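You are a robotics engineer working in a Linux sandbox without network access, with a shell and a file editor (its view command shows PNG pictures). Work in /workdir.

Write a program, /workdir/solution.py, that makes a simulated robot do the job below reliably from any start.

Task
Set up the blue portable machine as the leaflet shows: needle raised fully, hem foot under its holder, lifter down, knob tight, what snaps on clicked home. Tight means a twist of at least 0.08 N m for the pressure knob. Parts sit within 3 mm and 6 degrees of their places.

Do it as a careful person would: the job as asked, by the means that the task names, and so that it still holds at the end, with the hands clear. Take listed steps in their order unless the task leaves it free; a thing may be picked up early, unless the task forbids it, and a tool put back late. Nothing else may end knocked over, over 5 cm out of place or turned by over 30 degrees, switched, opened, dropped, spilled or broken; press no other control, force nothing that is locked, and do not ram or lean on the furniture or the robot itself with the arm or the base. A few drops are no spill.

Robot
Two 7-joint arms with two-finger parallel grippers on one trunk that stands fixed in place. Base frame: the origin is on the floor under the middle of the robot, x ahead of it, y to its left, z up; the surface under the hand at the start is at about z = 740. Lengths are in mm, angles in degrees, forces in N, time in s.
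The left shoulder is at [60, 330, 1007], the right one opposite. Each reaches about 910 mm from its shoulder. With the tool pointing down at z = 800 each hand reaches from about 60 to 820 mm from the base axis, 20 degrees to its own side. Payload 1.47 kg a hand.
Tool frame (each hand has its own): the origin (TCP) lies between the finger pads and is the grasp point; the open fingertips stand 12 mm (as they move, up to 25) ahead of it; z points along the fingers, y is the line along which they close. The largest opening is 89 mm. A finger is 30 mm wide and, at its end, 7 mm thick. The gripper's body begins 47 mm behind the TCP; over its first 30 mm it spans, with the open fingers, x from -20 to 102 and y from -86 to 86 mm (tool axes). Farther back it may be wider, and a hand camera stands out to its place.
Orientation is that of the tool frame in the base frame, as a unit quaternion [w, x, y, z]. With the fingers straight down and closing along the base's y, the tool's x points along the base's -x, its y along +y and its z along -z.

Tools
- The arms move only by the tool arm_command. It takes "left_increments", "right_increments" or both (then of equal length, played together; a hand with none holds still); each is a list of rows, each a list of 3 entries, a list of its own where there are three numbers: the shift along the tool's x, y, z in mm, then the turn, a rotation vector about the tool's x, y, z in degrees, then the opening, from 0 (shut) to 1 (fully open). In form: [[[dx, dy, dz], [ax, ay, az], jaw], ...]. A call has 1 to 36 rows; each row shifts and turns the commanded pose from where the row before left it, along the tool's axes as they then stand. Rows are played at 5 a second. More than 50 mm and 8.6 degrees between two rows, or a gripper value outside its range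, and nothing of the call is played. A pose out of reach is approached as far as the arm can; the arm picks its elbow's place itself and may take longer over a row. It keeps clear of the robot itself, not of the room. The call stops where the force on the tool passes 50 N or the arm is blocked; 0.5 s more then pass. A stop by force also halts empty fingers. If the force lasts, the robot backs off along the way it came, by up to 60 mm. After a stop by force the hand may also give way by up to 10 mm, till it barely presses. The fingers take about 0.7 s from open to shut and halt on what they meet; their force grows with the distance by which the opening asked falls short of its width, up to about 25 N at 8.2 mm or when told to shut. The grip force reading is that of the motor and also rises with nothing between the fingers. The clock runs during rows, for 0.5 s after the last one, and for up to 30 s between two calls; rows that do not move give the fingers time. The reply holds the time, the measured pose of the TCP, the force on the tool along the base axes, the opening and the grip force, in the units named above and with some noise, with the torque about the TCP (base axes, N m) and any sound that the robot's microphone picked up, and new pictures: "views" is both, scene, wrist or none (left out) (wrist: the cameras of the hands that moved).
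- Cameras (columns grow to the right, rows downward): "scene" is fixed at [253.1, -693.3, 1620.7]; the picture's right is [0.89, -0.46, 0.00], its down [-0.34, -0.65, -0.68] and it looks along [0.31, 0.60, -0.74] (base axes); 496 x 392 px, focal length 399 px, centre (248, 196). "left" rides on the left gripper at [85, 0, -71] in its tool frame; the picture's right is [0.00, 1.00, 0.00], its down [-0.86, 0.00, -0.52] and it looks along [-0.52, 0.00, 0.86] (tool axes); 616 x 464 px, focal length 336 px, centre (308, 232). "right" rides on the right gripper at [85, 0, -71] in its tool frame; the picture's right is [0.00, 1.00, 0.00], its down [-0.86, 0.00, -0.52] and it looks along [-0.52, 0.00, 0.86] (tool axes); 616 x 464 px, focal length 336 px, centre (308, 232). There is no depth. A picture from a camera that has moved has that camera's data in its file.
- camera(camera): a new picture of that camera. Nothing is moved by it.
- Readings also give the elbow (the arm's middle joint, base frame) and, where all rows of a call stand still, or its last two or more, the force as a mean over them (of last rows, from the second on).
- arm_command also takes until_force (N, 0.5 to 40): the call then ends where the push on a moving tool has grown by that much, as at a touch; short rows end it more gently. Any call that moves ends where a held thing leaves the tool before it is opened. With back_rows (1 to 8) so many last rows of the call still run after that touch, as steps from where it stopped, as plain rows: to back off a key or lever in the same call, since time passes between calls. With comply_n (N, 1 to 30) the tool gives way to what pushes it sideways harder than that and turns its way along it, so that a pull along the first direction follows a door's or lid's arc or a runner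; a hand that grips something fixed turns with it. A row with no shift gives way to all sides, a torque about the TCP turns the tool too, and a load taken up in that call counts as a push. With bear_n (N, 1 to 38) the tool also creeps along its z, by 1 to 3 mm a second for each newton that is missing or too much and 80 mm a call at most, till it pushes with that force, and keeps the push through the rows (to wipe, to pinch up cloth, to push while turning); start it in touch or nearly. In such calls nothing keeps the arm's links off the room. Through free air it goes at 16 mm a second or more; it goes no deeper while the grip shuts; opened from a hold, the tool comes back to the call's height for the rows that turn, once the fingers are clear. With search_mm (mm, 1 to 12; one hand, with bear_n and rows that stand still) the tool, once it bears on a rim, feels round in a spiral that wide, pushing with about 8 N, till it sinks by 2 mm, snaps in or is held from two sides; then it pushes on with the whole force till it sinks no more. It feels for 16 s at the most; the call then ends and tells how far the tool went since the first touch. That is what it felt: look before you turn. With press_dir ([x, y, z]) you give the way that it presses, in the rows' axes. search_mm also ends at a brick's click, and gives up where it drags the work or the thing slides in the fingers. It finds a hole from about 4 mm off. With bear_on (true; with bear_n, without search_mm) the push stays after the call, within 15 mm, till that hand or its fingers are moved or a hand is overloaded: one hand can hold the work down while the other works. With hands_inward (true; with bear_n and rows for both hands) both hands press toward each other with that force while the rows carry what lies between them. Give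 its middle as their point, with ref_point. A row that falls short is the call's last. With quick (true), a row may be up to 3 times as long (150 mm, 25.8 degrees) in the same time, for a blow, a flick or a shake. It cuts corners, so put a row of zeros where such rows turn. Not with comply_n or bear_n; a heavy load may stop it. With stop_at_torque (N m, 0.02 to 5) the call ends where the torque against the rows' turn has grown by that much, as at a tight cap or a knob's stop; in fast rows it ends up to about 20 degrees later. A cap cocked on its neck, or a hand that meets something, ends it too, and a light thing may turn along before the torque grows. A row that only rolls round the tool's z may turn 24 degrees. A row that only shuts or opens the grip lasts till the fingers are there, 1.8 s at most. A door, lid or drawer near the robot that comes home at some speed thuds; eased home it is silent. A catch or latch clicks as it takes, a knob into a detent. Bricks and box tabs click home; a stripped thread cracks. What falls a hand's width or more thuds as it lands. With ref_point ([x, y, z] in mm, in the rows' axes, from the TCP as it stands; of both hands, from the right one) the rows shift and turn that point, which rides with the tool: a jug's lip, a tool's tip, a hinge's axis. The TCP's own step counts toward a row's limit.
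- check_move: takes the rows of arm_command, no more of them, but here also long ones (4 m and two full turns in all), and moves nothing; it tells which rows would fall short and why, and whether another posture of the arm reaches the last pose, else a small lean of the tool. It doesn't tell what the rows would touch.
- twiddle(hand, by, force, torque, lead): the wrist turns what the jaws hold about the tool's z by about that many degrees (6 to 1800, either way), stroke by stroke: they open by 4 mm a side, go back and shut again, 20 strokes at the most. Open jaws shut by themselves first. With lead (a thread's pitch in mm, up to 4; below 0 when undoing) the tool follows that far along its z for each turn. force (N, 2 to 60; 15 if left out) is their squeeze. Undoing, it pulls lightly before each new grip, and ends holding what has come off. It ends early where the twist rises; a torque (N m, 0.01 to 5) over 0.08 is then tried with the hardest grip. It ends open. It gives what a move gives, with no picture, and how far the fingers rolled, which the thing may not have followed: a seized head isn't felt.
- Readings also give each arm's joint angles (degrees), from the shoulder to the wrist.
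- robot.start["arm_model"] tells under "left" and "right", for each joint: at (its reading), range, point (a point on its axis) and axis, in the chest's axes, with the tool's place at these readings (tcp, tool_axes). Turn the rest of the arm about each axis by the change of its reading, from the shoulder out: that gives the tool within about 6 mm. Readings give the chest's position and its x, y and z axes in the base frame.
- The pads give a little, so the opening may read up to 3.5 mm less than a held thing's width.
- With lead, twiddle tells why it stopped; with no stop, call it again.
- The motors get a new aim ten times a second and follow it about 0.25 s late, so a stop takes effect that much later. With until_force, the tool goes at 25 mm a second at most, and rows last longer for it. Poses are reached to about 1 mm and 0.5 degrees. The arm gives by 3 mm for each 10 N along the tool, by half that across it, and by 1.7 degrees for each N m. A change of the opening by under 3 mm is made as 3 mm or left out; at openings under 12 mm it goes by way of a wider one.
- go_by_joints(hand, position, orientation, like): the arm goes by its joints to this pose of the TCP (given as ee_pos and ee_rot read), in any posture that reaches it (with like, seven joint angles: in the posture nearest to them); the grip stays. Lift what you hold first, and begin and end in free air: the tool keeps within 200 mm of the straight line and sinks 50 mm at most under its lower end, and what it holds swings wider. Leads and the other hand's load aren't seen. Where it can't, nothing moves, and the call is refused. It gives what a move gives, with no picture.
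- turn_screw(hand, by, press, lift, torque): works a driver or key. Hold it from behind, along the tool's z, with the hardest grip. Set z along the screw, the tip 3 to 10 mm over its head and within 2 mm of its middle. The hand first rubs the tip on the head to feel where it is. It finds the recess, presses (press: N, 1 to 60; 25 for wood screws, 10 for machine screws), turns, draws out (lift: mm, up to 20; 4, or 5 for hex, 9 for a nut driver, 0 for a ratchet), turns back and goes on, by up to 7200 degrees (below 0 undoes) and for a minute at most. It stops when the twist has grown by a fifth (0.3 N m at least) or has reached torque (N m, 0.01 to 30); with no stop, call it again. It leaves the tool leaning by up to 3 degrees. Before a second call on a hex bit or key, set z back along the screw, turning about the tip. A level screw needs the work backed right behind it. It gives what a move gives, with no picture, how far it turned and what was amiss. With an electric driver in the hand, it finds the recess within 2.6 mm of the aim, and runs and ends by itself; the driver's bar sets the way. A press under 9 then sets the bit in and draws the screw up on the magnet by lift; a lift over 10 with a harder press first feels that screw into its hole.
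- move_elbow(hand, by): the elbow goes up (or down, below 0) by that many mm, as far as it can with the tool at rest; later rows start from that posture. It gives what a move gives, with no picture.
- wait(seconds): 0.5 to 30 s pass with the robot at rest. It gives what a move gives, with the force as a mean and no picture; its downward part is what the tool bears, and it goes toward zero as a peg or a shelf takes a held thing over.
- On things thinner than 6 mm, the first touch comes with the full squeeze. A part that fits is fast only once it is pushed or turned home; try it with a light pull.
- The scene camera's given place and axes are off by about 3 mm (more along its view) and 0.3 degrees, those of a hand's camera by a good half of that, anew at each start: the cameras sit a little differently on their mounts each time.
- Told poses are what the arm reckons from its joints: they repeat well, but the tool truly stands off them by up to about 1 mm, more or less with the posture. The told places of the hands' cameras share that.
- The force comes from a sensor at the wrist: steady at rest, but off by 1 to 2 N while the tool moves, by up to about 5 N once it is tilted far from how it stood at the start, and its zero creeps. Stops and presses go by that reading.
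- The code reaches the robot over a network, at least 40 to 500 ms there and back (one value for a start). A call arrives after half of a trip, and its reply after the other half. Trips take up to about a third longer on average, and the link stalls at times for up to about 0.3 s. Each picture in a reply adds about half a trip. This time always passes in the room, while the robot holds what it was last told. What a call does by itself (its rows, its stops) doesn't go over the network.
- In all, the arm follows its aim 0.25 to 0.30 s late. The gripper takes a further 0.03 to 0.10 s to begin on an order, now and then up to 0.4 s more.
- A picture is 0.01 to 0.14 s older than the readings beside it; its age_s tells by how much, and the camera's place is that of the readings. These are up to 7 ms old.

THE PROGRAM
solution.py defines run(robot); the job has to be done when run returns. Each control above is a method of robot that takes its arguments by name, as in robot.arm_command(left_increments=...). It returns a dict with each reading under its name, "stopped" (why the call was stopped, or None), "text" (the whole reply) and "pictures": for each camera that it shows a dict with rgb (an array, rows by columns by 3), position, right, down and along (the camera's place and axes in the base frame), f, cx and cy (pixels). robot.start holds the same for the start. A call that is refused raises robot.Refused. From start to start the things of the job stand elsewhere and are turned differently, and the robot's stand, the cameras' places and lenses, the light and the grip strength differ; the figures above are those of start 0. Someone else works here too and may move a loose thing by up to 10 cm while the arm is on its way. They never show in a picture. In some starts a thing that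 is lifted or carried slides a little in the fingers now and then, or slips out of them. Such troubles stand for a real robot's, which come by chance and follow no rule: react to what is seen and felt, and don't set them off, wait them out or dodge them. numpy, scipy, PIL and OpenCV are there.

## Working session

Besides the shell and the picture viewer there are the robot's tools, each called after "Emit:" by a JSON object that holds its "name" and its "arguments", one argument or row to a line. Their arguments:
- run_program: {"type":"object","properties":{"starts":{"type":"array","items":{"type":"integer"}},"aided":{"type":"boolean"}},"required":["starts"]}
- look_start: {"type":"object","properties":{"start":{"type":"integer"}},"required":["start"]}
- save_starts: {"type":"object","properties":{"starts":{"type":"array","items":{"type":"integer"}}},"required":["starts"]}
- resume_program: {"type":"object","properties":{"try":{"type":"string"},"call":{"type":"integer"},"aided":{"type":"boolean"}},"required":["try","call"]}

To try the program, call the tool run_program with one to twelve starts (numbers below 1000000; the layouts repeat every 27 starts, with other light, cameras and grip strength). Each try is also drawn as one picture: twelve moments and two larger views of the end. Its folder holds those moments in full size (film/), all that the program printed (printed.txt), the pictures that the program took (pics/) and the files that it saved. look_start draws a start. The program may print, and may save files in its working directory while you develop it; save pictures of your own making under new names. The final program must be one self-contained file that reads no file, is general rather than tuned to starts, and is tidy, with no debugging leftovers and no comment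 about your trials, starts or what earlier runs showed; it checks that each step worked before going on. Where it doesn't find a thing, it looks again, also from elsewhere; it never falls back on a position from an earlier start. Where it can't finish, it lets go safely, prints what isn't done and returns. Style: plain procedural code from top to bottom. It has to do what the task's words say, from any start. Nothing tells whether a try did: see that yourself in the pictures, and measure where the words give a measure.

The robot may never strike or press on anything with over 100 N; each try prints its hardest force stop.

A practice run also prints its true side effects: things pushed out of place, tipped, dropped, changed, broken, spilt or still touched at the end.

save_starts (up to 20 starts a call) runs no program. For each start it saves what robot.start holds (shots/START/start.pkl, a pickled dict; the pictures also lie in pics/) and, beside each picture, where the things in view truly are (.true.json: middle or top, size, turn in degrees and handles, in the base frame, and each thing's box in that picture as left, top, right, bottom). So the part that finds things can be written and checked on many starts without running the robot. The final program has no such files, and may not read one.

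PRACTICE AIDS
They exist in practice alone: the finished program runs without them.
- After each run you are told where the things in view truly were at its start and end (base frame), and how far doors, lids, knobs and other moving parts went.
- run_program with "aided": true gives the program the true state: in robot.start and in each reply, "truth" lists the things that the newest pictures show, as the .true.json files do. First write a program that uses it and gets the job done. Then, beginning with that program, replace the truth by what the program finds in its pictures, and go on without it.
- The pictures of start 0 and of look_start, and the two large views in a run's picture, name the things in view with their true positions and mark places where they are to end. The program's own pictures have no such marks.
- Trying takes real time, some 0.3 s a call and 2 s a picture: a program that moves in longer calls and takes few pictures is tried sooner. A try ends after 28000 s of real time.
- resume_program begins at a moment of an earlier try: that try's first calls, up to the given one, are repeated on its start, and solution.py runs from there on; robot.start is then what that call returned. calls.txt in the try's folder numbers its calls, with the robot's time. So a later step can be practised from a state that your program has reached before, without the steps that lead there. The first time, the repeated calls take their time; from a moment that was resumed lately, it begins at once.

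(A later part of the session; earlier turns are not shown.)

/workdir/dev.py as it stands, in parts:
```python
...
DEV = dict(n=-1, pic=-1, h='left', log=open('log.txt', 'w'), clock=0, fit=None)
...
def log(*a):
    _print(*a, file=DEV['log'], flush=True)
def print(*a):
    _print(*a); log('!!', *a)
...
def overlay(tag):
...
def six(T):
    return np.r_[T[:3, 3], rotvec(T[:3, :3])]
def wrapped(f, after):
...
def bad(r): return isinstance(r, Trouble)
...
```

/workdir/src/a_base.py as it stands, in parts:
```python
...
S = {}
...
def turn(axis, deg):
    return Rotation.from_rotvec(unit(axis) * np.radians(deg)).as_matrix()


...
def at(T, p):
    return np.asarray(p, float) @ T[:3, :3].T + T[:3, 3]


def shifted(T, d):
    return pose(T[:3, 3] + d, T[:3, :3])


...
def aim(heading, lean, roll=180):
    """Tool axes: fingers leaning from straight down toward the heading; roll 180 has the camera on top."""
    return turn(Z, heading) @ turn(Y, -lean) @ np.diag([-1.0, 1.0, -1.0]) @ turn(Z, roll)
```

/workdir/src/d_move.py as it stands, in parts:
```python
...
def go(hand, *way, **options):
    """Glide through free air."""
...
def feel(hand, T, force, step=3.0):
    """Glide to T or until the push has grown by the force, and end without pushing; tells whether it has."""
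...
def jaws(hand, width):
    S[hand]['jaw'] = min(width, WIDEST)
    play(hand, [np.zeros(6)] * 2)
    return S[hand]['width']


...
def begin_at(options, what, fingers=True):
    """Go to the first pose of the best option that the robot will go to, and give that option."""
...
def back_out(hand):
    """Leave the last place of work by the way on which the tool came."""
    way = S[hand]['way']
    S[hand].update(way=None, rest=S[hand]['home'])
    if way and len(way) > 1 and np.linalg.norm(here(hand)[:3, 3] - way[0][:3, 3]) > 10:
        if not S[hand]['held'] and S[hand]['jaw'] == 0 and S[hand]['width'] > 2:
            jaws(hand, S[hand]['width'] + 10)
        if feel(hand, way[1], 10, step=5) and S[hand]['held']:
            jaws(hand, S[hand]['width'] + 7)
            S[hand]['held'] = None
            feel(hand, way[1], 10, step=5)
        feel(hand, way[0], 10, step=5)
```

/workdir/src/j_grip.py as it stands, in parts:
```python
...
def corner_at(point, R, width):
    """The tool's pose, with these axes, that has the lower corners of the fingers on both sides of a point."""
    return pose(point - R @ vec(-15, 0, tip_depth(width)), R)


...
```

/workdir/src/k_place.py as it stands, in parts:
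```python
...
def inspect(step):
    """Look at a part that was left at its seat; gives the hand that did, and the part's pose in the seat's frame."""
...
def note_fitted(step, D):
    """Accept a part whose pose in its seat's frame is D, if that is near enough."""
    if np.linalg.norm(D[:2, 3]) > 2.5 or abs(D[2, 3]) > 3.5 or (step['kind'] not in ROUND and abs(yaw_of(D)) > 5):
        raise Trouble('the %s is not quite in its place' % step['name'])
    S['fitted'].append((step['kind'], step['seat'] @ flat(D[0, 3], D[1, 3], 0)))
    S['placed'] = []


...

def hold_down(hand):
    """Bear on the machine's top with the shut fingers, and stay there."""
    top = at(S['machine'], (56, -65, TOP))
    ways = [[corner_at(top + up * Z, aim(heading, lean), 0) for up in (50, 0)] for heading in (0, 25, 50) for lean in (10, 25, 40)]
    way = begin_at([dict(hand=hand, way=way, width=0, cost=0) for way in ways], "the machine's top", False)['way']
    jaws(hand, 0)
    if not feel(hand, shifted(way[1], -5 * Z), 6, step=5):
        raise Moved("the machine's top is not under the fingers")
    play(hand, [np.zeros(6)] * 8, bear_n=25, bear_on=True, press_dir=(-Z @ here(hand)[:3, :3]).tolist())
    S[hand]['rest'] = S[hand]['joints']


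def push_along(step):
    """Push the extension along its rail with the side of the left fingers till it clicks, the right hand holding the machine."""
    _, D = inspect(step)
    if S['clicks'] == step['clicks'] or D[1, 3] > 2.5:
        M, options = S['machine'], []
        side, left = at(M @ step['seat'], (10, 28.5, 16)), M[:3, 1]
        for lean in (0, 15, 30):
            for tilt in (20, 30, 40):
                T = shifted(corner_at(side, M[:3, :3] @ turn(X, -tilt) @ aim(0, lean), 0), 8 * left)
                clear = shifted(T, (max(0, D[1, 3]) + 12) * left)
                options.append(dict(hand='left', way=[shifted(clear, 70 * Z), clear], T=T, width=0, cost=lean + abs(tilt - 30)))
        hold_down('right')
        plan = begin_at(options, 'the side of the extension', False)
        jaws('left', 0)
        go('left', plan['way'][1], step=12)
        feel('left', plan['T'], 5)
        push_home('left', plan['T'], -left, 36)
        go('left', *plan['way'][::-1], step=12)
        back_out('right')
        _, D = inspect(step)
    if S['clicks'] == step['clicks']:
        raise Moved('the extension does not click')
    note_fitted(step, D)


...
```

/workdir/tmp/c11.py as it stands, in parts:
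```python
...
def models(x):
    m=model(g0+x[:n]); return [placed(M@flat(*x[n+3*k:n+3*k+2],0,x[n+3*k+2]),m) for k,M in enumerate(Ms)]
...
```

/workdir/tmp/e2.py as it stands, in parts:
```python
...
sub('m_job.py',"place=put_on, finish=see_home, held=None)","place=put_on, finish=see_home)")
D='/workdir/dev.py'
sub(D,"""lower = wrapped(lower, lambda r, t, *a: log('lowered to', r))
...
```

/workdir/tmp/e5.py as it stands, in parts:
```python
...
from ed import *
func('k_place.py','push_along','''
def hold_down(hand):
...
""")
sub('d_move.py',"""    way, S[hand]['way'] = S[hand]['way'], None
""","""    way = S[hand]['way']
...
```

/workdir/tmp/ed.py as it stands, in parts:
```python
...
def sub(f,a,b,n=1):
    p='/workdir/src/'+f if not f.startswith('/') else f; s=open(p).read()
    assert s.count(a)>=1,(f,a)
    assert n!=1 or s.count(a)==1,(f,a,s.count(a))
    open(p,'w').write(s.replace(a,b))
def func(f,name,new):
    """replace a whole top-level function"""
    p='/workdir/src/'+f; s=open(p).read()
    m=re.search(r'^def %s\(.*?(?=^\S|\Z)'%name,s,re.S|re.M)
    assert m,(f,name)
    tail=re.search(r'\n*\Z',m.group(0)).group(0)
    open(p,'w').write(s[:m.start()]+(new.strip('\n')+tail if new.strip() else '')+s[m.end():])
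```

```bash
cd /workdir && cat dev.py lg.py rs.py tmp/m.py tmp/ed.py dv.py build.py x4.py; nproc; ls
```

```text
# ---- development only
import time, pickle, traceback, base64
np.set_printoptions(precision=1, suppress=True, linewidth=200)
KEYS = {(359, 157, 1155): 0, (352, 172, 1133): 1, (380, 92, 1154): 2, (392, 246, 1094): 3, (366, 140, 1112): 4, (383, 87, 1076): 5, (373, 118, 1132): 6, (415, 205, 1081): 7, (337, 201, 1166): 8, (340, 195, 1162): 9, (363, 147, 1155): 10, (372, 122, 1126): 11, (361, 152, 1139): 12, (332, 208, 1182): 13, (362, 147, 1136): 14, (444, 336, 1121): 15, (362, 150, 1138): 16, (346, 184, 1172): 17, (370, 128, 1103): 18, (349, 176, 1119): 19}
DEV = dict(n=-1, pic=-1, h='left', log=open('log.txt', 'w'), clock=0, fit=None)
_print = print
def log(*a):
    _print(*a, file=DEV['log'], flush=True)
def print(*a):
    _print(*a); log('!!', *a)
def start_id(robot):
    p = np.array(robot.start['left_ee_pos'])
    return next((n for k, n in KEYS.items() if np.abs(p - k).max() < 2), None)
_note = note
def note(reply):
    r = _note(reply)
    DEV['n'] += 1; DEV['clock'] = reply['clock']
    extra = [l for l in reply['text'].split('\n') if not l.startswith(('left_', 'right_', 'left joints', 'right joints', 'clock', 'chest', 'It is shown', 'truth', 'stops so far'))]
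    h = DEV['h']
    if DEV['n']:
        log('  #%d t%.0f %s' % (DEV['n'], reply['clock'], h[0]), S[h]['T'][:3, 3], 'F', S[h]['force'], 'tz %.2f' % (S[h]['torque'] @ S[h]['T'][:3, 2]), 'w', S[h]['width'], DEV.pop('what', ''), ' | '.join(extra).replace('; the commanded pose is now the measured one', '')[:300])
    return r
_play = play
def play(hand, rows, **o):
    DEV['h'] = hand; DEV['what'] = ' '.join('%s=%s' % (k, v) for k, v in o.items() if k != 'press_dir')
    return _play(hand, rows, **o)
_travel = travel
def travel(hand, goal):
    DEV['h'] = hand; DEV['what'] = 'travel'
    if type(S['robot']).__name__ != 'Spy':
        rb = S['robot']; g = rb.go_by_joints
        class Spy:
            spied = True
            def __getattr__(self, k): return getattr(rb, k)
            def go_by_joints(self, **k):
                q0 = S[k['hand']]['joints']
                try: r = g(**k)
                except rb.Refused as e:
                    log('   refused', q0.round().tolist(), np.round(k['like']).tolist(), str(e)[:300]); raise
                q = np.array(r[k['hand'] + '_joint angles'])
                if np.abs(q - k['like']).max() > 6: log('   OTHER POSTURE', q0.round().tolist(), np.round(k['like']).tolist(), q.round().tolist())
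                return r
        S['robot'] = Spy()
    r = _travel(hand, goal)
    if not r: log('travel refused')
    return r
_look = look
def look(h):
    p = _look(h); DEV['n'] += 1; DEV['pic'] += 1; p['n'] = DEV['pic']
    log('  #%d P%d picture %s w %.1f' % (DEV['n'], p['n'], h, S[h]['width']))
    return p
_fit_edges = fit_edges
def fit_edges(pics, models, *a, **k):
    x, share = _fit_edges(pics, models, *a, **k)
    DEV['fit'] = pics, models(x), share
    return x, share
def overlay(tag):
    pics, models, share = DEV['fit']
    pic = pics[-1]; uv = project(pic, models[-1][:, :3]); ok = shows(pic, models[-1][:, :3])
    if not ok.any(): ok[:] = True
    r = np.clip(np.ptp(uv[ok], axis=0).max() / 2 + 15, 50, 260); s = 200 / r; o = (uv[ok].max(0) + uv[ok].min(0)) / 2 - r
    im = cv2.warpAffine(pic['rgb'][:, :, ::-1], np.array([[s, 0, -o[0] * s], [0, s, -o[1] * s]]), (400, 400), flags=cv2.INTER_CUBIC)
    im = np.clip(255 * (im / 255 * 1.1) ** 0.8, 0, 255).astype(np.uint8)
    for p, k in zip(np.clip((uv - o) * s, -999, 999), ok):
        cv2.circle(im, (int(p[0] * 8), int(p[1] * 8)), 7, (0, 255, 0) if k else (0, 0, 255), -1, cv2.LINE_AA, 3)
    cv2.putText(im, '%d %s %.2f' % (pic.get('n', -1), tag, share), (3, 14), 0, 0.5, (0, 255, 255), 1)
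    cv2.imwrite('dbg_%03d_%s.jpg' % (pic.get('n', -1), tag), im)
    return share
def six(T):
    return np.r_[T[:3, 3], rotvec(T[:3, :3])]
def wrapped(f, after):
    def g(*a, **k):
        t = time.process_time()
        try: r = f(*a, **k)
        except Trouble as e:
            after(e, time.process_time() - t, *a); raise
        after(r, time.process_time() - t, *a)
        return r
    return g
def bad(r): return isinstance(r, Trouble)
calibrate = wrapped(calibrate, lambda r, t, h: (log('mount', h, S[h]['mount'].tolist()), log('cast', h, S[h]['cast'].tolist())))
find_machine = wrapped(find_machine, lambda r, t: bad(r) or log('machine', [*map(float, S['machine'][:3, 3].round(2)), round(float(yaw_of(S['machine'])), 2)]))
notice = wrapped(notice, lambda r, t, *a: log('notice %.1fs' % t, ' '.join('%s(%d,%d,%d|%d %.2f%s)' % (v['kind'], *v['T'][:3, 3], yaw_of(v['T']), v['score'], ' ' + (thread_of(v) or '') if v['kind'] in ('bobbin', 'reel') else '') for v in r)))
locate = wrapped(locate, lambda r, t, pics, kind, T: log('locate', kind, six(r[0]), '%.2f' % r[1], overlay('loc') and ''))
find_marks = wrapped(find_marks, lambda r, t, *a: log('marks', r if bad(r) else r[0], '%.2f' % overlay('marks'), 'M', S['machine'][:3, 3], '%.2f' % yaw_of(S['machine'])))
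begin_at = wrapped(begin_at, lambda r, t, o, what, *a: log('begin_at', what, '%.1fs' % t, r if bad(r) else (r['hand'], 'cost %d' % r['cost'], 'head %d lean %d' % (np.degrees(np.arctan2(*ahead(r['way'][-1])[1::-1])), np.degrees(np.arccos(np.clip(-r['way'][-1][2, 2], -1, 1)))), S[r['hand']]['joints'].round().tolist())))
_measure_held = measure_held
def measure_held(hand, pic):
    G = S[hand]['held'] and S[hand]['held']['G']
    try: return _measure_held(hand, pic)
    finally:
        if S[hand]['held']: log('held moved', six(G @ inv(S[hand]['held']['G'])), '%.2f' % overlay('held'))
height_over = wrapped(height_over, lambda r, t, *a: log('   height %.1f' % r))
press_on = wrapped(press_on, lambda r, t, *a: log('pressed', a[2]))
twist_on = wrapped(twist_on, lambda r, t, *a: log('   twist %.3f' % r))
inspect = wrapped(inspect, lambda r, t, step: log('inspect', r if bad(r) else six(r[1]), '%.2f' % overlay('insp')))
note_fitted = wrapped(note_fitted, lambda r, t, step, Q: log('fitted' if not bad(r) else 'NOT FITTED', step['name'], six(Q), 'clicks', S['clicks']))
mark_angle = wrapped(mark_angle, lambda r, t, pic: log('mark', r))
lifter_angle = wrapped(lifter_angle, lambda r, t, pic: log('lifter', r))
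_persist = persist
def persist(action, *what):
    log('=====', action.__name__, what[0]['name'] if what else '', 'call', DEV['n'], 't %.0f' % DEV['clock'], 'cpu %.0f' % time.process_time())
    pickle.dump({k: v for k, v in S.items() if k != 'robot'}, open('state_%04d.pkl' % DEV['n'], 'wb'))
    return _persist(action, *what)
def only(robot, names, views=(2, 1, 0)):
    steps = {s['name']: s for s in part_steps()}
    try:
        begin(robot)
        notice(find_machine(), PARTS, S['machine'][:3, 3], 450)
        for k in views: survey(*AROUND[k])
        for name in names:
            try: persist(fit, steps[name]) if name in steps else persist(globals()[name])
            except Trouble as e:
                print('Not done:', name, e); S['placed'] = []
                if any(S[h]['held'] for h in HANDS): break
        for hand in HANDS: park(hand)
    except Exception:
        print(traceback.format_exc())
    _print('\n' * 2000)

def resume(robot, state=None, **jaw):
    S.update(robot=robot, clicks=0, machine=None, things=[], trays=[], fitted=[], placed=[])
    for hand in HANDS: S[hand] = dict(jaw=WIDEST, held=None, way=None, mount=np.zeros(6), cast=np.zeros(3))
    if state: S.update(pickle.loads(base64.b64decode(state)))
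    note(robot.start)
    for hand in HANDS: S[hand]['jaw'] = jaw.get(hand, S[hand]['width'])
"""python3 lg.py 16.12 [from to]  - short log; with a range of calls, the full lines"""
import sys,re
a,b=sys.argv[1].split('.');L=open('runs/%03d_start%s/log.txt'%(int(a),b)).read().split('\n')
lo,hi=(int(sys.argv[2]),int(sys.argv[3])) if len(sys.argv)>3 else (None,None)
n=0
for l in L:
    m=re.match(r'  #(\d+)',l)
    if m: n=int(m.group(1))
    l=l.replace('; the commanded pose now lies on the row\'s line, as far along as the tool got','').replace('the force on the tool changed by as much as was asked','touch')
    l=re.sub(r'(\d)\.0\b',r'\1',re.sub(r' +',' ',l)).replace('[ ','[').replace(' ]',']')
    if lo is not None:
        if lo<=n<=hi: print(l[:230])
    elif l.startswith(('mount','cast')) or 'a place to look from' in l: pass
    elif not m or re.search('heard|blocked|leant|passed|left the|short|slid',l): print(l[:170] if m else '%d %s'%(n,l[:150]))
"""python3 rs.py 23.7 48 body.py : builds solution.py with STATE from that run's state file"""
import sys,base64,subprocess
a,b=sys.argv[1].split('.')
st=base64.b64encode(open('/workdir/runs/%03d_start%s/state_%04d.pkl'%(int(a),b,int(sys.argv[2])),'rb').read()).decode()
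open('/workdir/tmp/st.py','w').write('\nSTATE = %r\n'%st)
subprocess.run(['python3','build.py','dev.py','tmp/st.py',*sys.argv[3:]],cwd='/workdir',check=True)
import sys,cv2,numpy as np,glob
sys.path.insert(0,'/workdir')
from geo import tile
fs=[]
for a in sys.argv[2:]:
    r,pat=a.split(':'); x,y=r.split('.')
    for p in pat.split(','):
        fs+=sorted(glob.glob('/workdir/runs/%03d_start%s/dbg_%s*.jpg'%(int(x),y,p)))
ims=[cv2.imread(f) for f in fs]
n=int(sys.argv[1]); 
while len(ims)%n: ims.append(np.zeros_like(ims[0]))
cv2.imwrite('/workdir/tmp/o.png',np.vstack([np.hstack(ims[i:i+n]) for i in range(0,len(ims),n)]))
print(len(fs))
import re,sys
def sub(f,a,b,n=1):
    p='/workdir/src/'+f if not f.startswith('/') else f; s=open(p).read()
    assert s.count(a)>=1,(f,a)
    assert n!=1 or s.count(a)==1,(f,a,s.count(a))
    open(p,'w').write(s.replace(a,b))
def func(f,name,new):
    """replace a whole top-level function"""
    p='/workdir/src/'+f; s=open(p).read()
    m=re.search(r'^def %s\(.*?(?=^\S|\Z)'%name,s,re.S|re.M)
    assert m,(f,name)
    tail=re.search(r'\n*\Z',m.group(0)).group(0)
    open(p,'w').write(s[:m.start()]+(new.strip('\n')+tail if new.strip() else '')+s[m.end():])
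"""offline helpers"""
import json,glob,pickle,os,sys
import numpy as np,cv2
from geo import tile
def source(names=None):
    fs=sorted(glob.glob('/workdir/src/[a-y]_*.py'))
    return ''.join(open(f).read() for f in fs)
exec(compile(source(),'src','exec'))
def raw(f):
    f=f.replace('.png','').replace('.json','')
    d=json.load(open(f+'.json'));d['rgb']=cv2.imread(f+'.png')[:,:,::-1].copy();return d
def rawn(run,n,h='*'):
    return raw(glob.glob(f'/workdir/runs/{run:03d}_*/pics/{n:03d}_{h}.png')[0])
def simple(d,x=np.zeros(6)):
    u,s,vt=np.linalg.svd(np.array([d['right'],d['down'],d['along']]).T)
    return dict(rgb=d['rgb'],T=pose(d['position'],u@vt)@nudge(x),f=d['f'],centre=vec(d['cx']-.5,d['cy']-.5),soft=cv2.GaussianBlur(d['rgb'].astype(np.float32),(0,0),0.7),hidden=np.zeros(d['rgb'].shape[:2],np.uint8))
def show(pic,models=(),ctr=None,r=50,s=6,gain=1.2,text=None):
    if isinstance(models,np.ndarray): models=[models]
    uvs=[project(pic,m[...,:3].reshape(-1,3)) for m in models]
    if r is None:
        o=np.zeros(2);size=(int(616*s),int(464*s))
    else:
        if ctr is None: ctr=(uvs[0].max(0)+uvs[0].min(0))/2
        o=np.round(ctr)-r;size=(int(2*r*s),int(2*r*s))
    im=cv2.warpAffine(pic['rgb'][:,:,::-1],np.array([[s,0,-o[0]*s],[0,s,-o[1]*s]],float),size,flags=cv2.INTER_CUBIC)
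    im=np.clip(255*(im/255.*gain)**0.8,0,255).astype(np.uint8)
    for uv,col in zip(uvs,[(0,255,0),(255,0,255),(0,255,255),(255,255,0),(0,0,255)]*9):
        for p in np.clip((uv-o)*s,-9999,9999): cv2.circle(im,(int(round(p[0]*8)),int(round(p[1]*8))),8,col,-1,cv2.LINE_AA,3)
    if text: cv2.putText(im,str(text),(3,14),0,0.5,(0,255,255),1)
    return im
np.set_printoptions(precision=2,suppress=True,linewidth=160)
def rdir(run):
    if isinstance(run,str) and '.' in run: a,b=run.split('.'); return '/workdir/runs/%03d_start%d'%(int(a),int(b))
    return glob.glob('/workdir/runs/%03d_*'%int(run))[0]
def picfiles(run): return sorted([f for f in glob.glob(rdir(run)+'/pics/*.png') if not os.path.basename(f).startswith('000_')],key=lambda f:int(os.path.basename(f).split('_')[0]))
def printed(run): return open(rdir(run)+("/log.txt" if os.path.exists(rdir(run)+"/log.txt") else "/printed.txt")).read()
def mounts(run):
    import re
    return {h:np.array(eval(v)) for h,v in re.findall(r'mount (\w+) (\[.*\])',printed(run))}
def pic(run,k):
    """k-th picture of a run, developed as the program would"""
    import re
    f=picfiles(run)[k];h='left' if 'left' in os.path.basename(f) else 'right'
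    w=[float(v) for v in re.findall(r'picture \w+ w (\S+)',printed(run))]
    p=develop(raw(f),mounts(run).get(h,np.zeros(6)),cast(run,h),w[k] if k<len(w) else 88.7);p['hand']=h;p['width']=w[k] if k<len(w) else 88.7
    return p

def truthof(run,k=None):
    """all things seen (latest) up to picture k"""
    T={}
    for f in sorted(glob.glob(rdir(run)+'/truth_*.json'),key=lambda f:int(f.split('_')[-1][:-5])):
        for t in json.load(open(f)):
            if not any(np.allclose(t['centre'],u['centre'],atol=2) for u in T.get(t['name'],[])): T.setdefault(t['name'],[]).append(t)
    return T
def machine_truth(run):
    import re
    return flat(*eval(re.search(r'machine (\[.*\])',printed(run)).group(1)))

import functools
@functools.lru_cache(None)
def cast(run,h):
    import re
    m=re.search(r'cast %s (\[.*\])'%h,printed(run))
    if m: return np.array(eval(m.group(1)))
    f=[f for f in picfiles(run) if h in os.path.basename(f)][0]
    return colour_cast(develop(raw(f),np.zeros(6),np.zeros(3),88.7))
NAMES={'bobbin case':'case','wound bobbin':'bobbin','unwound bobbin':'bobbin','pressure knob':'knob','spool post':'post','spool felt':'felt','cotton reel':'reel','spool cap':'cap','rolled hem foot':'foot','hook cover':'cover','bed extension':'extension'}
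import glob,sys
src=''.join(open(f).read() for f in sorted(glob.glob('/workdir/src/[a-y]_*.py')))
for f in sys.argv[1:]: src+=open(f).read()
open('/workdir/solution.py','w').write(src)
compile(src,'s','exec')
TRIES = 2
def run(robot):
    n = start_id(robot)
    only(robot, ['bed extension'], (2,))
2
aik.py
aik_body.py
build.py
calib.py
dev.py
dv.py
e1.py
e2.py
e3.py
fing.py
fitl.py
g4.py
geo.py
kin.py
lay.py
lg.py
lib0.py
mm.py
mont.py
mont2.py
mt.py
pics
pl.py
rs.py
runs
shots
solution.py
src
start0
t1.py
tmp
x1.py
x2.py
x3.py
x4.py
x5.py
x6.py
x7.py
x8.py
xlib.py
```

```bash
cd /workdir && python3 - <<'E'
import sys; sys.path.insert(0,'tmp')
from ed import *
func('k_place.py','hold_down','')
func('k_place.py','push_along','''
def push_along(step):
    """Push the extension along its rail with the side of the left fingers till it is flush with the bed."""
    _, D = inspect(step)
    for force in (5, 8):
        if D[1, 3] < 1.5:
            break
        M, options = S['machine'], []
        side, left = at(M @ step['seat'], (10, 28.5, 16)), M[:3, 1]
        for lean in (0, 15, 30):
            for tilt in (20, 30, 40):
                T = corner_at(side, M[:3, :3] @ turn(X, -tilt) @ aim(0, lean), 0)
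                clear = shifted(T, (D[1, 3] + 20) * left)
                options.append(dict(hand='left', way=[shifted(clear, 70 * Z), clear], T=T, width=0, cost=lean + abs(tilt - 30)))
        plan = begin_at(options, 'the side of the extension', False)
        jaws('left', 0)
        go('left', plan['way'][1], step=12)
        feel('left', plan['T'], force, step=2)
        go('left', *plan['way'][::-1], step=12)
        _, D = inspect(step)
    note_fitted(step, D)
''')
sub('d_move.py',"S[hand].update(way=None, rest=S[hand]['home'])","S[hand]['way'] = None")
E
grep -n "'rest'\]\|'home'\]" src/*.py; python3 lg.py 29.$(ls runs | grep ^029 | head -1 | sed 's/.*start//') | tail -40; ls runs | tail -8
```

```text
src/d_move.py:118:    theirs, their_radii = arm_balls(other(hand), S[other(hand)]['rest'], WIDEST)
src/d_move.py:215:    rng, home = np.random.default_rng(len(barred)), S[hand]['home']
src/d_move.py:279:    if np.abs(S[hand]['joints'] - S[hand]['rest']).max() > 15 and not travel(hand, S[hand]['rest']):
src/i_look.py:48:        S[hand]['rest'] = S[hand]['joints']
src/i_look.py:51:        S[hand]['home'] = S[hand]['rest'] = best_posture(hand, [rest], obstacles())[0]
12 machine [591.96, 185.98, 740, 0.13]
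12 notice 5.4s bobbin(514,387,744|0 1.00 red) bobbin(455,376,744|0 0.99 ) reel(609,-218,746|0 0.91 yellow) reel(600,-153,746|0 0.90 red) cap(546,-226,746
17 notice 3.8s bobbin(456,376,744|0 0.98 ) extension(442,188,740|-128 0.97) bobbin(515,387,745|0 0.94 red) knob(569,380,743|0 0.59)
17 ===== fit bed extension call 17 t 31 cpu 10
18  OTHER POSTURE [19, -8, 2, 129, 86, 22, -127] [-11, -0, 4, 124, 27, 87, -145] [5, -0, -12, 124, 27, 87, -145]
20 begin_at the bed extension 0.1s ('left', 'cost 96', 'head -128 lean 40', [-9, 18, 6, 108, 27, 84, -142])
23 notice 1.1s extension(442,188,739|-128 0.95)
23 locate extension [442.3 188.9 740. 0. 0. -128.3] 0.92 
26 locate extension [442.3 188.7 740. 0. -0. -128.3] 0.85 
37  OTHER POSTURE [15, -11, -5, 126, 86, 29, -135] [31, -14, -14, 128, 114, -3, -134] [24, -14, -8, 128, 114, -2, -133]
38  refused [24, -14, -8, 128, 114, -2, -133] [44, -18, -21, 130, 143, -34, -133] it found no way there; nothing moved
41  OTHER POSTURE [25, -5, -4, 147, 68, -26, -56] [7, 4, 11, 154, 37, -20, -22] [22, 3, -6, 155, 30, -20, -16]
42 begin_at the place of the bed extension 0.3s ('left', 'cost 86', 'head 0 lean 39', [22, 3, -6, 155, 30, -20, -16])
44 held moved [0.2 -0. -0.4 0. 0.1 -0.2] 0.88
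44 marks [1.4 -0.7 -0. -0.3] 0.79 M [593. 185.4 740.] -0.15
47 held moved [0. -0. -0. 0. 0.1 0.] 0.87
49  height 10.1
50  height -0.6
50  height -0.6
53 begin_at the place of the bed extension 0.1s ('left', 'cost 81', 'head 0 lean 39', [24, 4, -8, 155, 31, -20, -16])
55 inspect [-0.3 17.2 -0.5 0.1 -0. 0.2] 0.52
57 begin_at the machine's top 0.1s ('right', 'cost 16', 'head 25 lean 39', [37, 26, 2, 84, -18, 32, 26])
61 begin_at the side of the extension 0.0s ('left', 'cost 10', 'head -26 lean 29', [-14, 34, 5, 91, 30, 64, -25])
74 begin_at the place of the bed extension 0.2s ('left', 'cost 84', 'head 0 lean 39', [5, 4, 13, 154, 38, -20, -23])
77 inspect [0.1 -0. -0.5 0.4 -0.1 0.2] 0.94
77 !! Trying again: the extension does not click
81 machine [592.06, 185.93, 740, 0.1]
83 begin_at the place of the bed extension 0.1s ('left', 'cost 85', 'head 0 lean 39', [9, 4, 9, 154, 36, -20, -21])
85 inspect [1.4 -0.5 -0.3 0.7 0.1 0.] 0.95
87 begin_at the machine's top 0.2s ('right', 'cost 16', 'head 50 lean 39', [35, 26, 1, 84, 17, 31, -25])
91 begin_at the side of the extension 0.1s ('left', 'cost 8', 'head -26 lean 29', [-10, 33, 2, 92, 32, 64, -26])
105 begin_at the place of the bed extension 0.2s ('left', 'cost 85', 'head 0 lean 39', [4, 4, 14, 154, 39, -20, -23])
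108 inspect [0.9 0.1 0.5 0.8 -1.9 0.5] 0.80
108 !! Not done: bed extension the extension does not click
109 
027_start7
028_start12
028_start13
028_start15
028_start6
028_start7
029_start15
029_start6
```

```bash
cd /workdir && python3 lg.py 29.15 60 75; python3 lg.py 29.6 | tail -32; python3 tmp/m.py 4 29.15:*insp 29.6:*insp
```

```text
 #60 t101 r [645.2 118.3 1006.] F [-7.3 -6.4 24.1] tz -0.08 w 0 bear_n=25 bear_on=True 
 #61 t104 l [650.8 334.7 858.9] F [0. -0.3 -0.4] tz 0.01 w 64.7 travel 
begin_at the side of the extension 0.0s ('left', 'cost 10', 'head -26 lean 29', [-14, 34, 5, 91, 30, 64, -25])
 #62 t106 l [651.8 334.4 859.3] F [0. -0.1 -0.3] tz 0.01 w 0 
 #63 t108 l [650.4 334.9 788.9] F [0.3 0.5 -0.7] tz 0.01 w 0 
 #64 t111 l [651.6 304.3 788.3] F [0.1 0.9 -0.8] tz 0.00 w 0 until_force=5 
 #65 t114 l [651.6 303.7 789.] F [-4.5 18.8 1.1] tz 0.07 w 0 until_force=36 
 #66 t116 l [651.9 304.2 789.4] F [-0.1 0.2 -0.2] tz 0.01 w 0 
 #67 t118 l [651.4 335.6 858.5] F [0.2 0.2 -0.7] tz 0.01 w 0 
 #68 t119 r [645.8 118.9 1006.1] F [-4.5 -4.1 24.6] tz -0.05 w 0 until_force=10 
 #69 t122 r [644.9 118.4 1028.2] F [-0.8 0.6 0.2] tz -0.00 w 0 until_force=10 
 #70 t124 r [645.2 118.5 1006.4] F [-1.8 -0.6 5.6] tz -0.00 w 0 
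 #71 t126 r [439.8 -313.2 1129.9] F [-0.7 0.7 0.] tz -0.03 w 0 travel 
 #72 t129 l [731.8 274.7 1006.3] F [0. -0.2 0.3] tz -0.03 w 0 travel 
 #73 t131 l [533.9 274.3 955.4] F [-0.2 -0.8 -0.1] tz 0.01 w 0 
 #74 t134 l [533.2 274.1 864.9] F [0.2 -0.1 0.4] tz -0.00 w 0 
begin_at the place of the bed extension 0.2s ('left', 'cost 84', 'head 0 lean 39', [5, 4, 13, 154, 38, -20, -23])
 #75 t136 l [533.2 274.2 864.9] F [-0.4 -0.4 0.6] tz 0.00 w 88.9 
11 machine [592.88, 35.71, 740, -0.1]
11 notice 5.6s bobbin(563,254,743|0 1.00 ) reel(559,-351,744|0 0.90 red) case(563,326,741|0 0.82) cap(500,-372,746|0 0.79) extension(426,-124,740|-105 0.
15 notice 3.9s bobbin(503,244,744|0 0.99 ) bobbin(562,252,744|0 0.99 red) extension(425,-125,739|-105 0.96) cover(419,33,741|92 0.88) knob(613,240,745|0 
15 ===== fit bed extension call 15 t 27 cpu 10
17 begin_at the bed extension 0.1s ('right', 'cost 98', 'head -105 lean 40', [47, 33, -2, 84, -18, 99, 154])
20 notice 1.0s extension(426,-125,739|-105 0.96)
20 locate extension [426.7 -125.5 740. -0. -0. -105.5] 0.93 
23 locate extension [426.6 -125.4 740. 0. -0. -105.5] 0.91 
32  OTHER POSTURE [44, 13, 13, 114, -41, 81, 120] [43, -4, 29, 126, -64, 78, 86] [51, -4, 21, 126, -64, 79, 86]
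35 begin_at the place of the bed extension 0.7s ('right', 'cost 75', 'head 0 lean 40', [49, 30, 1, 102, -61, 35, 98])
37 held moved [-0.3 0.3 -0.6 -0. 0.2 -0.5] 0.85
37 marks [0.4 -0.3 0.1 -0.1] 0.81 M [593.1 35.5 740.1] -0.23
40 held moved [0. -0. -0.1 0. 0. 0.] 0.83
44  height 10
45  height -0.7
45  height -0.7
48 begin_at the place of the bed extension 0.1s ('right', 'cost 70', 'head 0 lean 40', [50, 30, 0, 103, -61, 34, 98])
50 inspect [-0.8 17.5 -0.8 0.2 0.2 0.4] 0.43
53 begin_at the machine's top 0.2s ('right', 'cost 7', 'head 0 lean 24', [28, 20, 3, 84, -17, 55, 38])
57 begin_at the side of the extension 0.1s ('left', 'cost 9', 'head -26 lean 29', [6, 32, -2, 94, 37, 57, -18])
70 begin_at the place of the bed extension 0.2s ('right', 'cost 73', 'head 0 lean 40', [48, 30, 2, 102, -61, 35, 98])
73 inspect [0.3 -0.2 -0.4 0.7 -0.1 0.3] 0.94
73 !! Trying again: the extension does not click
76 machine [593.25, 36.04, 740, -0.14]
77 begin_at the place of the bed extension 0.1s ('right', 'cost 73', 'head 0 lean 40', [49, 30, 1, 102, -61, 34, 98])
79 inspect [0.3 -0.7 -0.2 0.7 0.2 0.2] 0.94
82 begin_at the machine's top 0.2s ('right', 'cost 7', 'head 0 lean 24', [28, 20, 4, 84, -17, 55, 38])
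86 begin_at the side of the extension 0.1s ('left', 'cost 12', 'head -26 lean 29', [1, 33, 6, 94, 33, 54, -14])
99 begin_at the place of the bed extension 0.2s ('right', 'cost 73', 'head 0 lean 40', [48, 30, 2, 102, -61, 35, 98])
102 inspect [0. -0.6 -0.1 0.6 -0. 0.2] 0.95
102 !! Not done: bed extension the extension does not click
104 
8
```

View /workdir/tmp/o.png

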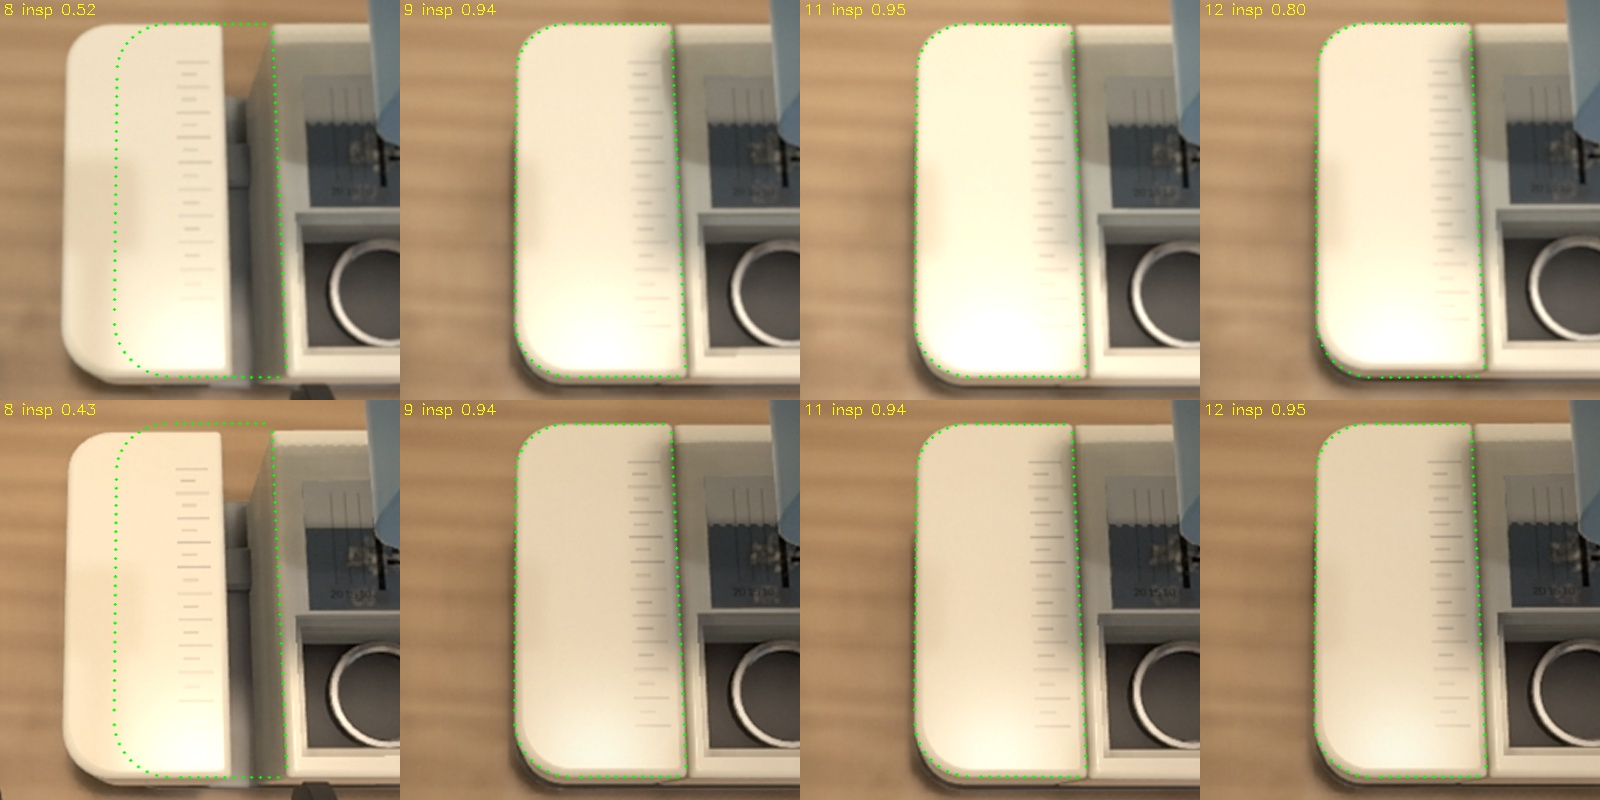

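```bash
cd /workdir && python3 - <<'E'
import sys; sys.path.insert(0,'tmp')
from ed import *
sub('d_move.py',"S[hand]['home']","S[hand]['rest']")
sub('i_look.py',"S[hand]['home'] = S[hand]['rest'] =","S[hand]['rest'] =")
sub('/workdir/dev.py',"def only(robot","""_run = run
def run(robot):
    try: _run(robot)
    except Exception: print(traceback.format_exc())
    log('===== END t %.0f cpu %.0f' % (DEV['clock'], time.process_time()))
def only(robot""")
sub('/workdir/dev.py',"    DEV['fit'] = pics, models(x), share\n","    DEV['fit'] = pics, models(x), share\n    DEV['fits'] = DEV.get('fits', [])[-20:] + [DEV['fit']]\n")
sub('/workdir/dev.py',"""inspect = wrapped(inspect, lambda r, t, step: log('inspect', r if bad(r) else six(r[1]), '%.2f' % overlay('insp')))""",
"""def best_overlay(tag):
    DEV['fit'] = max([f for f in DEV['fits'] if f[0][-1].get('n') == DEV['pic']] or DEV['fits'], key=lambda f: f[2])
    return overlay(tag)
inspect = wrapped(inspect, lambda r, t, step: log('inspect', r if bad(r) else six(r[1]), '%.2f' % best_overlay('insp')))""")
E
python3 build.py dev.py
```

```text
(no output)
```

Emit:
{"name": "run_program", "arguments": {
  "starts": [4,6,7,12]
}}

```text
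start 4: the program ran to its end; ended at 1211 s after 818 calls; force stops 0; side effects: none; picture: runs/030_start4/film.png
truly, at the start (base frame, mm): bobbin case middle [595.0, 290.0, 750.0], turned -90.0 degrees; wound bobbin middle [585.0, 220.0, 750.0], turned -90.0 degrees; bed extension middle [432.0, 64.0, 765.0], turned 171.0 degrees; rolled hem foot middle [519.0, 291.0, 758.0], turned -90.0 degrees; spool felt middle [510.0, -363.0, 754.0], turned -99.0 degrees; cotton reel middle [634.0, -383.0, 765.0], turned -99.0 degrees; spool felt middle [500.0, -427.0, 754.0], turned -99.0 degrees; cotton reel middle [624.0, -447.0, 765.0], turned -99.0 degrees; hook cover middle [317.0, 171.0, 746.0], turned 162.0 degrees; unwound bobbin middle [525.0, 220.0, 750.0], turned -90.0 degrees; pressure knob middle [637.0, 203.0, 752.0], turned -90.0 degrees; spool post middle [693.0, -392.0, 784.0], turned -99.0 degrees; spool cap middle [572.0, -373.0, 751.0], turned -99.0 degrees; spool post middle [685.0, -442.0, 784.0], turned -99.0 degrees; spool cap middle [561.0, -437.0, 751.0], turned -99.0 degrees; foot lifter middle [611.0, -27.0, 890.0], turned to 0.1 degrees (shut 0.0, open 50.0)
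truly, at the end (base frame, mm): bed extension middle [626.0, 106.0, 777.0], turned -90.0 degrees; rolled hem foot middle [639.0, 36.0, 805.0], turned -92.0 degrees; spool felt middle [649.0, -83.0, 995.0], turned -68.0 degrees; cotton reel middle [650.0, -83.0, 1018.0], turned -96.0 degrees; spool felt middle [649.0, -137.0, 995.0], turned -9.0 degrees; cotton reel middle [650.0, -137.0, 1018.0], turned -59.0 degrees; hook cover middle [593.0, 35.0, 804.0], turned -90.0 degrees; unwound bobbin middle [643.0, -185.0, 986.0], turned -150.0 degrees; pressure knob middle [649.0, 39.0, 988.0], turned -72.0 degrees; spool post middle [649.0, -83.0, 1017.0], turned -72.0 degrees; spool cap middle [649.0, -83.0, 1047.0], turned -44.0 degrees; spool post middle [649.0, -137.0, 1017.0], turned -71.0 degrees; spool cap middle [649.0, -137.0, 1047.0], turned -19.0 degrees; balance wheel middle [648.0, -239.0, 926.0], turned to 104.9 degrees (shut 0.0, open 200.0); portable machine middle [626.0, -46.0, 866.0], turned -90.0 degrees; hook parts tray middle [605.0, 255.0, 748.0], turned -90.0 degrees
truly, parts that move: foot lifter turns from 0 (shut) to 50 (open) degrees: 0.1 at the start, 0.1 to 49.9 on the way, 49.9 at the end; balance wheel turns from 0 (shut) to 200 (open) degrees: -0 at the start, -0 to 114 on the way, 104.9 at the end; needle rod slides from -1 (shut) to 21 (open) mm: -0 at the start, -0 to -0 on the way, -0 at the end; foot holder slides from 0 (shut) to 9 (open) mm: 0 at the start, 0 to 0.1 on the way, 0.1 at the end
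Trying again: stopped (left hand): the held thing left the tool; the commanded pose is now the measured one

start 6: the program ran to its end; ended at 1340 s after 831 calls; force stops 0; side effects: none; picture: runs/030_start6/film.png
truly, at the start (base frame, mm): bobbin case middle [564.0, 325.0, 750.0], turned -82.0 degrees; wound bobbin middle [564.0, 255.0, 750.0], turned -82.0 degrees; bed extension middle [426.0, -125.0, 765.0], turned 164.0 degrees; rolled hem foot middle [489.0, 316.0, 758.0], turned -82.0 degrees; spool felt middle [442.0, -397.0, 754.0], turned -70.0 degrees; cotton reel middle [559.0, -353.0, 765.0], turned -70.0 degrees; spool felt middle [465.0, -458.0, 754.0], turned -70.0 degrees; cotton reel middle [582.0, -414.0, 765.0], turned -70.0 degrees; hook cover middle [421.0, 35.0, 746.0], turned 2.0 degrees; unwound bobbin middle [504.0, 246.0, 750.0], turned -82.0 degrees; pressure knob middle [618.0, 245.0, 752.0], turned -82.0 degrees; spool post middle [616.0, -332.0, 784.0], turned -70.0 degrees; spool cap middle [500.0, -375.0, 751.0], turned -70.0 degrees; spool post middle [633.0, -379.0, 784.0], turned -70.0 degrees; spool cap middle [523.0, -436.0, 751.0], turned -70.0 degrees; foot lifter middle [611.0, -27.0, 890.0], turned to 0.1 degrees (shut 0.0, open 50.0)
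truly, at the end (base frame, mm): bed extension middle [627.0, 106.0, 777.0], turned -90.0 degrees; rolled hem foot middle [639.0, 35.0, 805.0], turned -90.0 degrees; spool felt middle [648.0, -137.0, 995.0], turned -87.0 degrees; cotton reel middle [649.0, -82.0, 1018.0], turned 50.0 degrees; spool felt middle [648.0, -83.0, 995.0], turned -116.0 degrees; cotton reel middle [649.0, -136.0, 1018.0], turned -27.0 degrees; hook cover middle [593.0, 35.0, 804.0], turned -90.0 degrees; unwound bobbin middle [642.0, -185.0, 986.0], turned -93.0 degrees; pressure knob middle [649.0, 39.0, 988.0], turned -130.0 degrees; spool post middle [649.0, -83.0, 1017.0], turned -71.0 degrees; spool cap middle [648.0, -137.0, 1047.0], turned 0.0 degrees; spool post middle [648.0, -137.0, 1017.0], turned -88.0 degrees; spool cap middle [649.0, -83.0, 1047.0], turned 25.0 degrees; balance wheel middle [647.0, -240.0, 926.0], turned to 103.6 degrees (shut 0.0, open 200.0); spool parts tray middle [542.0, -408.0, 748.0], turned -70.0 degrees; hook parts tray middle [579.0, 292.0, 748.0], turned -82.0 degrees
truly, parts that move: foot lifter turns from 0 (shut) to 50 (open) degrees: 0.1 at the start, 0.1 to 50 on the way, 50 at the end; balance wheel turns from 0 (shut) to 200 (open) degrees: -0 at the start, -0 to 114.9 on the way, 103.6 at the end; needle rod slides from -1 (shut) to 21 (open) mm: -0 at the start, -0 to -0 on the way, -0 at the end; foot holder slides from 0 (shut) to 9 (open) mm: 0 at the start, 0 to 0.1 on the way, 0.1 at the end

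start 7: the program ran to its end; ended at 1161 s after 817 calls; force stops 0; side effects: none; picture: runs/030_start7/film.png
truly, at the start (base frame, mm): bobbin case middle [533.0, 311.0, 750.0], turned -109.0 degrees; wound bobbin middle [501.0, 248.0, 750.0], turned -109.0 degrees; bed extension middle [390.0, -143.0, 765.0], turned -151.0 degrees; rolled hem foot middle [462.0, 336.0, 758.0], turned -109.0 degrees; spool felt middle [555.0, -400.0, 754.0], turned -70.0 degrees; cotton reel middle [673.0, -358.0, 765.0], turned -70.0 degrees; spool felt middle [577.0, -462.0, 754.0], turned -70.0 degrees; cotton reel middle [694.0, -419.0, 765.0], turned -70.0 degrees; hook cover middle [437.0, 117.0, 746.0], turned -99.0 degrees; unwound bobbin middle [444.0, 267.0, 750.0], turned -109.0 degrees; pressure knob middle [545.0, 215.0, 752.0], turned -109.0 degrees; spool post middle [729.0, -338.0, 784.0], turned -70.0 degrees; spool cap middle [613.0, -379.0, 751.0], turned -70.0 degrees; spool post middle [746.0, -385.0, 784.0], turned -70.0 degrees; spool cap middle [635.0, -441.0, 751.0], turned -70.0 degrees; foot lifter middle [611.0, -27.0, 890.0], turned to 0.1 degrees (shut 0.0, open 50.0)
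truly, at the end (base frame, mm): bed extension middle [626.0, 106.0, 777.0], turned -90.0 degrees; rolled hem foot middle [639.0, 37.0, 805.0], turned -90.0 degrees; spool felt middle [649.0, -137.0, 995.0], turned -75.0 degrees; cotton reel middle [650.0, -83.0, 1018.0], turned -85.0 degrees; spool felt middle [648.0, -82.0, 995.0], turned -92.0 degrees; cotton reel middle [649.0, -137.0, 1018.0], turned -44.0 degrees; hook cover middle [593.0, 35.0, 804.0], turned -90.0 degrees; unwound bobbin middle [642.0, -185.0, 986.0], turned 174.0 degrees; pressure knob middle [649.0, 39.0, 988.0], turned -124.0 degrees; spool post middle [648.0, -137.0, 1017.0], turned -76.0 degrees; spool cap middle [648.0, -137.0, 1047.0], turned -32.0 degrees; spool post middle [649.0, -83.0, 1017.0], turned -68.0 degrees; spool cap middle [649.0, -83.0, 1047.0], turned -37.0 degrees; balance wheel middle [647.0, -239.0, 926.0], turned to 104.1 degrees (shut 0.0, open 200.0); hook parts tray middle [531.0, 275.0, 748.0], turned -109.0 degrees; portable machine middle [626.0, -46.0, 866.0], turned -90.0 degrees
truly, parts that move: foot lifter turns from 0 (shut) to 50 (open) degrees: 0.1 at the start, 0 to 49.9 on the way, 49.9 at the end; balance wheel turns from 0 (shut) to 200 (open) degrees: -0 at the start, -0 to 113.6 on the way, 104.1 at the end; needle rod slides from -1 (shut) to 21 (open) mm: -0 at the start, -0 to -0 on the way, -0 at the end; foot holder slides from 0 (shut) to 9 (open) mm: 0 at the start, 0 to 9 on the way, 9 at the end

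start 12: the program ran to its end; ended at 1618 s after 1092 calls; force stops 0; side effects: none; picture: runs/030_start12/film.png
truly, at the start (base frame, mm): bobbin case middle [600.0, 289.0, 750.0], turned -88.0 degrees; wound bobbin middle [592.0, 218.0, 750.0], turned -88.0 degrees; bed extension middle [445.0, -29.0, 765.0], turned 114.0 degrees; rolled hem foot middle [524.0, 287.0, 758.0], turned -88.0 degrees; spool felt middle [600.0, -366.0, 754.0], turned -92.0 degrees; cotton reel middle [725.0, -371.0, 765.0], turned -92.0 degrees; spool felt middle [597.0, -431.0, 754.0], turned -92.0 degrees; cotton reel middle [722.0, -436.0, 765.0], turned -92.0 degrees; hook cover middle [423.0, 200.0, 746.0], turned -123.0 degrees; unwound bobbin middle [532.0, 216.0, 750.0], turned -88.0 degrees; pressure knob middle [645.0, 203.0, 752.0], turned -88.0 degrees; spool post middle [785.0, -373.0, 784.0], turned -92.0 degrees; spool cap middle [662.0, -368.0, 751.0], turned -92.0 degrees; spool post middle [783.0, -423.0, 784.0], turned -92.0 degrees; spool cap middle [659.0, -433.0, 751.0], turned -92.0 degrees; foot lifter middle [611.0, -27.0, 890.0], turned to 0.1 degrees (shut 0.0, open 50.0)
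truly, at the end (base frame, mm): bed extension middle [627.0, 106.0, 777.0], turned -90.0 degrees; rolled hem foot middle [640.0, 39.0, 805.0], turned -94.0 degrees; spool felt middle [650.0, -83.0, 995.0], turned -90.0 degrees; cotton reel middle [650.0, -83.0, 1018.0], turned -106.0 degrees; spool felt middle [650.0, -137.0, 995.0], turned -49.0 degrees; cotton reel middle [649.0, -137.0, 1018.0], turned -55.0 degrees; hook cover middle [593.0, 35.0, 804.0], turned -90.0 degrees; unwound bobbin middle [643.0, -185.0, 986.0], turned -147.0 degrees; pressure knob middle [649.0, 39.0, 988.0], turned -70.0 degrees; spool post middle [649.0, -137.0, 1017.0], turned -49.0 degrees; spool cap middle [649.0, -137.0, 1047.0], turned -70.0 degrees; spool post middle [649.0, -83.0, 1017.0], turned -82.0 degrees; balance wheel middle [648.0, -239.0, 926.0], turned to 102.7 degrees (shut 0.0, open 200.0); portable machine middle [626.0, -46.0, 866.0], turned -90.0 degrees; hook parts tray middle [611.0, 254.0, 748.0], turned -88.0 degrees; foot lifter middle [620.0, -26.0, 863.0], turned to 36.3 degrees (shut 0.0, open 50.0)
truly, parts that move: foot lifter turns from 0 (shut) to 50 (open) degrees: 0.1 at the start, 0.1 to 36.9 on the way, 36.3 at the end; balance wheel turns from 0 (shut) to 200 (open) degrees: -0 at the start, -0 to 112.5 on the way, 102.7 at the end; needle rod slides from -1 (shut) to 21 (open) mm: -0 at the start, -0 to 20 on the way, 20 at the end; foot holder slides from 0 (shut) to 9 (open) mm: 0.1 at the start, 0.1 to 0.1 on the way, 0.1 at the end
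Trying again: the bobbin case cannot be gripped as it has to be
Trying again: the bobbin case cannot be gripped as it has to be
Trying again: the left spool post is not where it was seen
```

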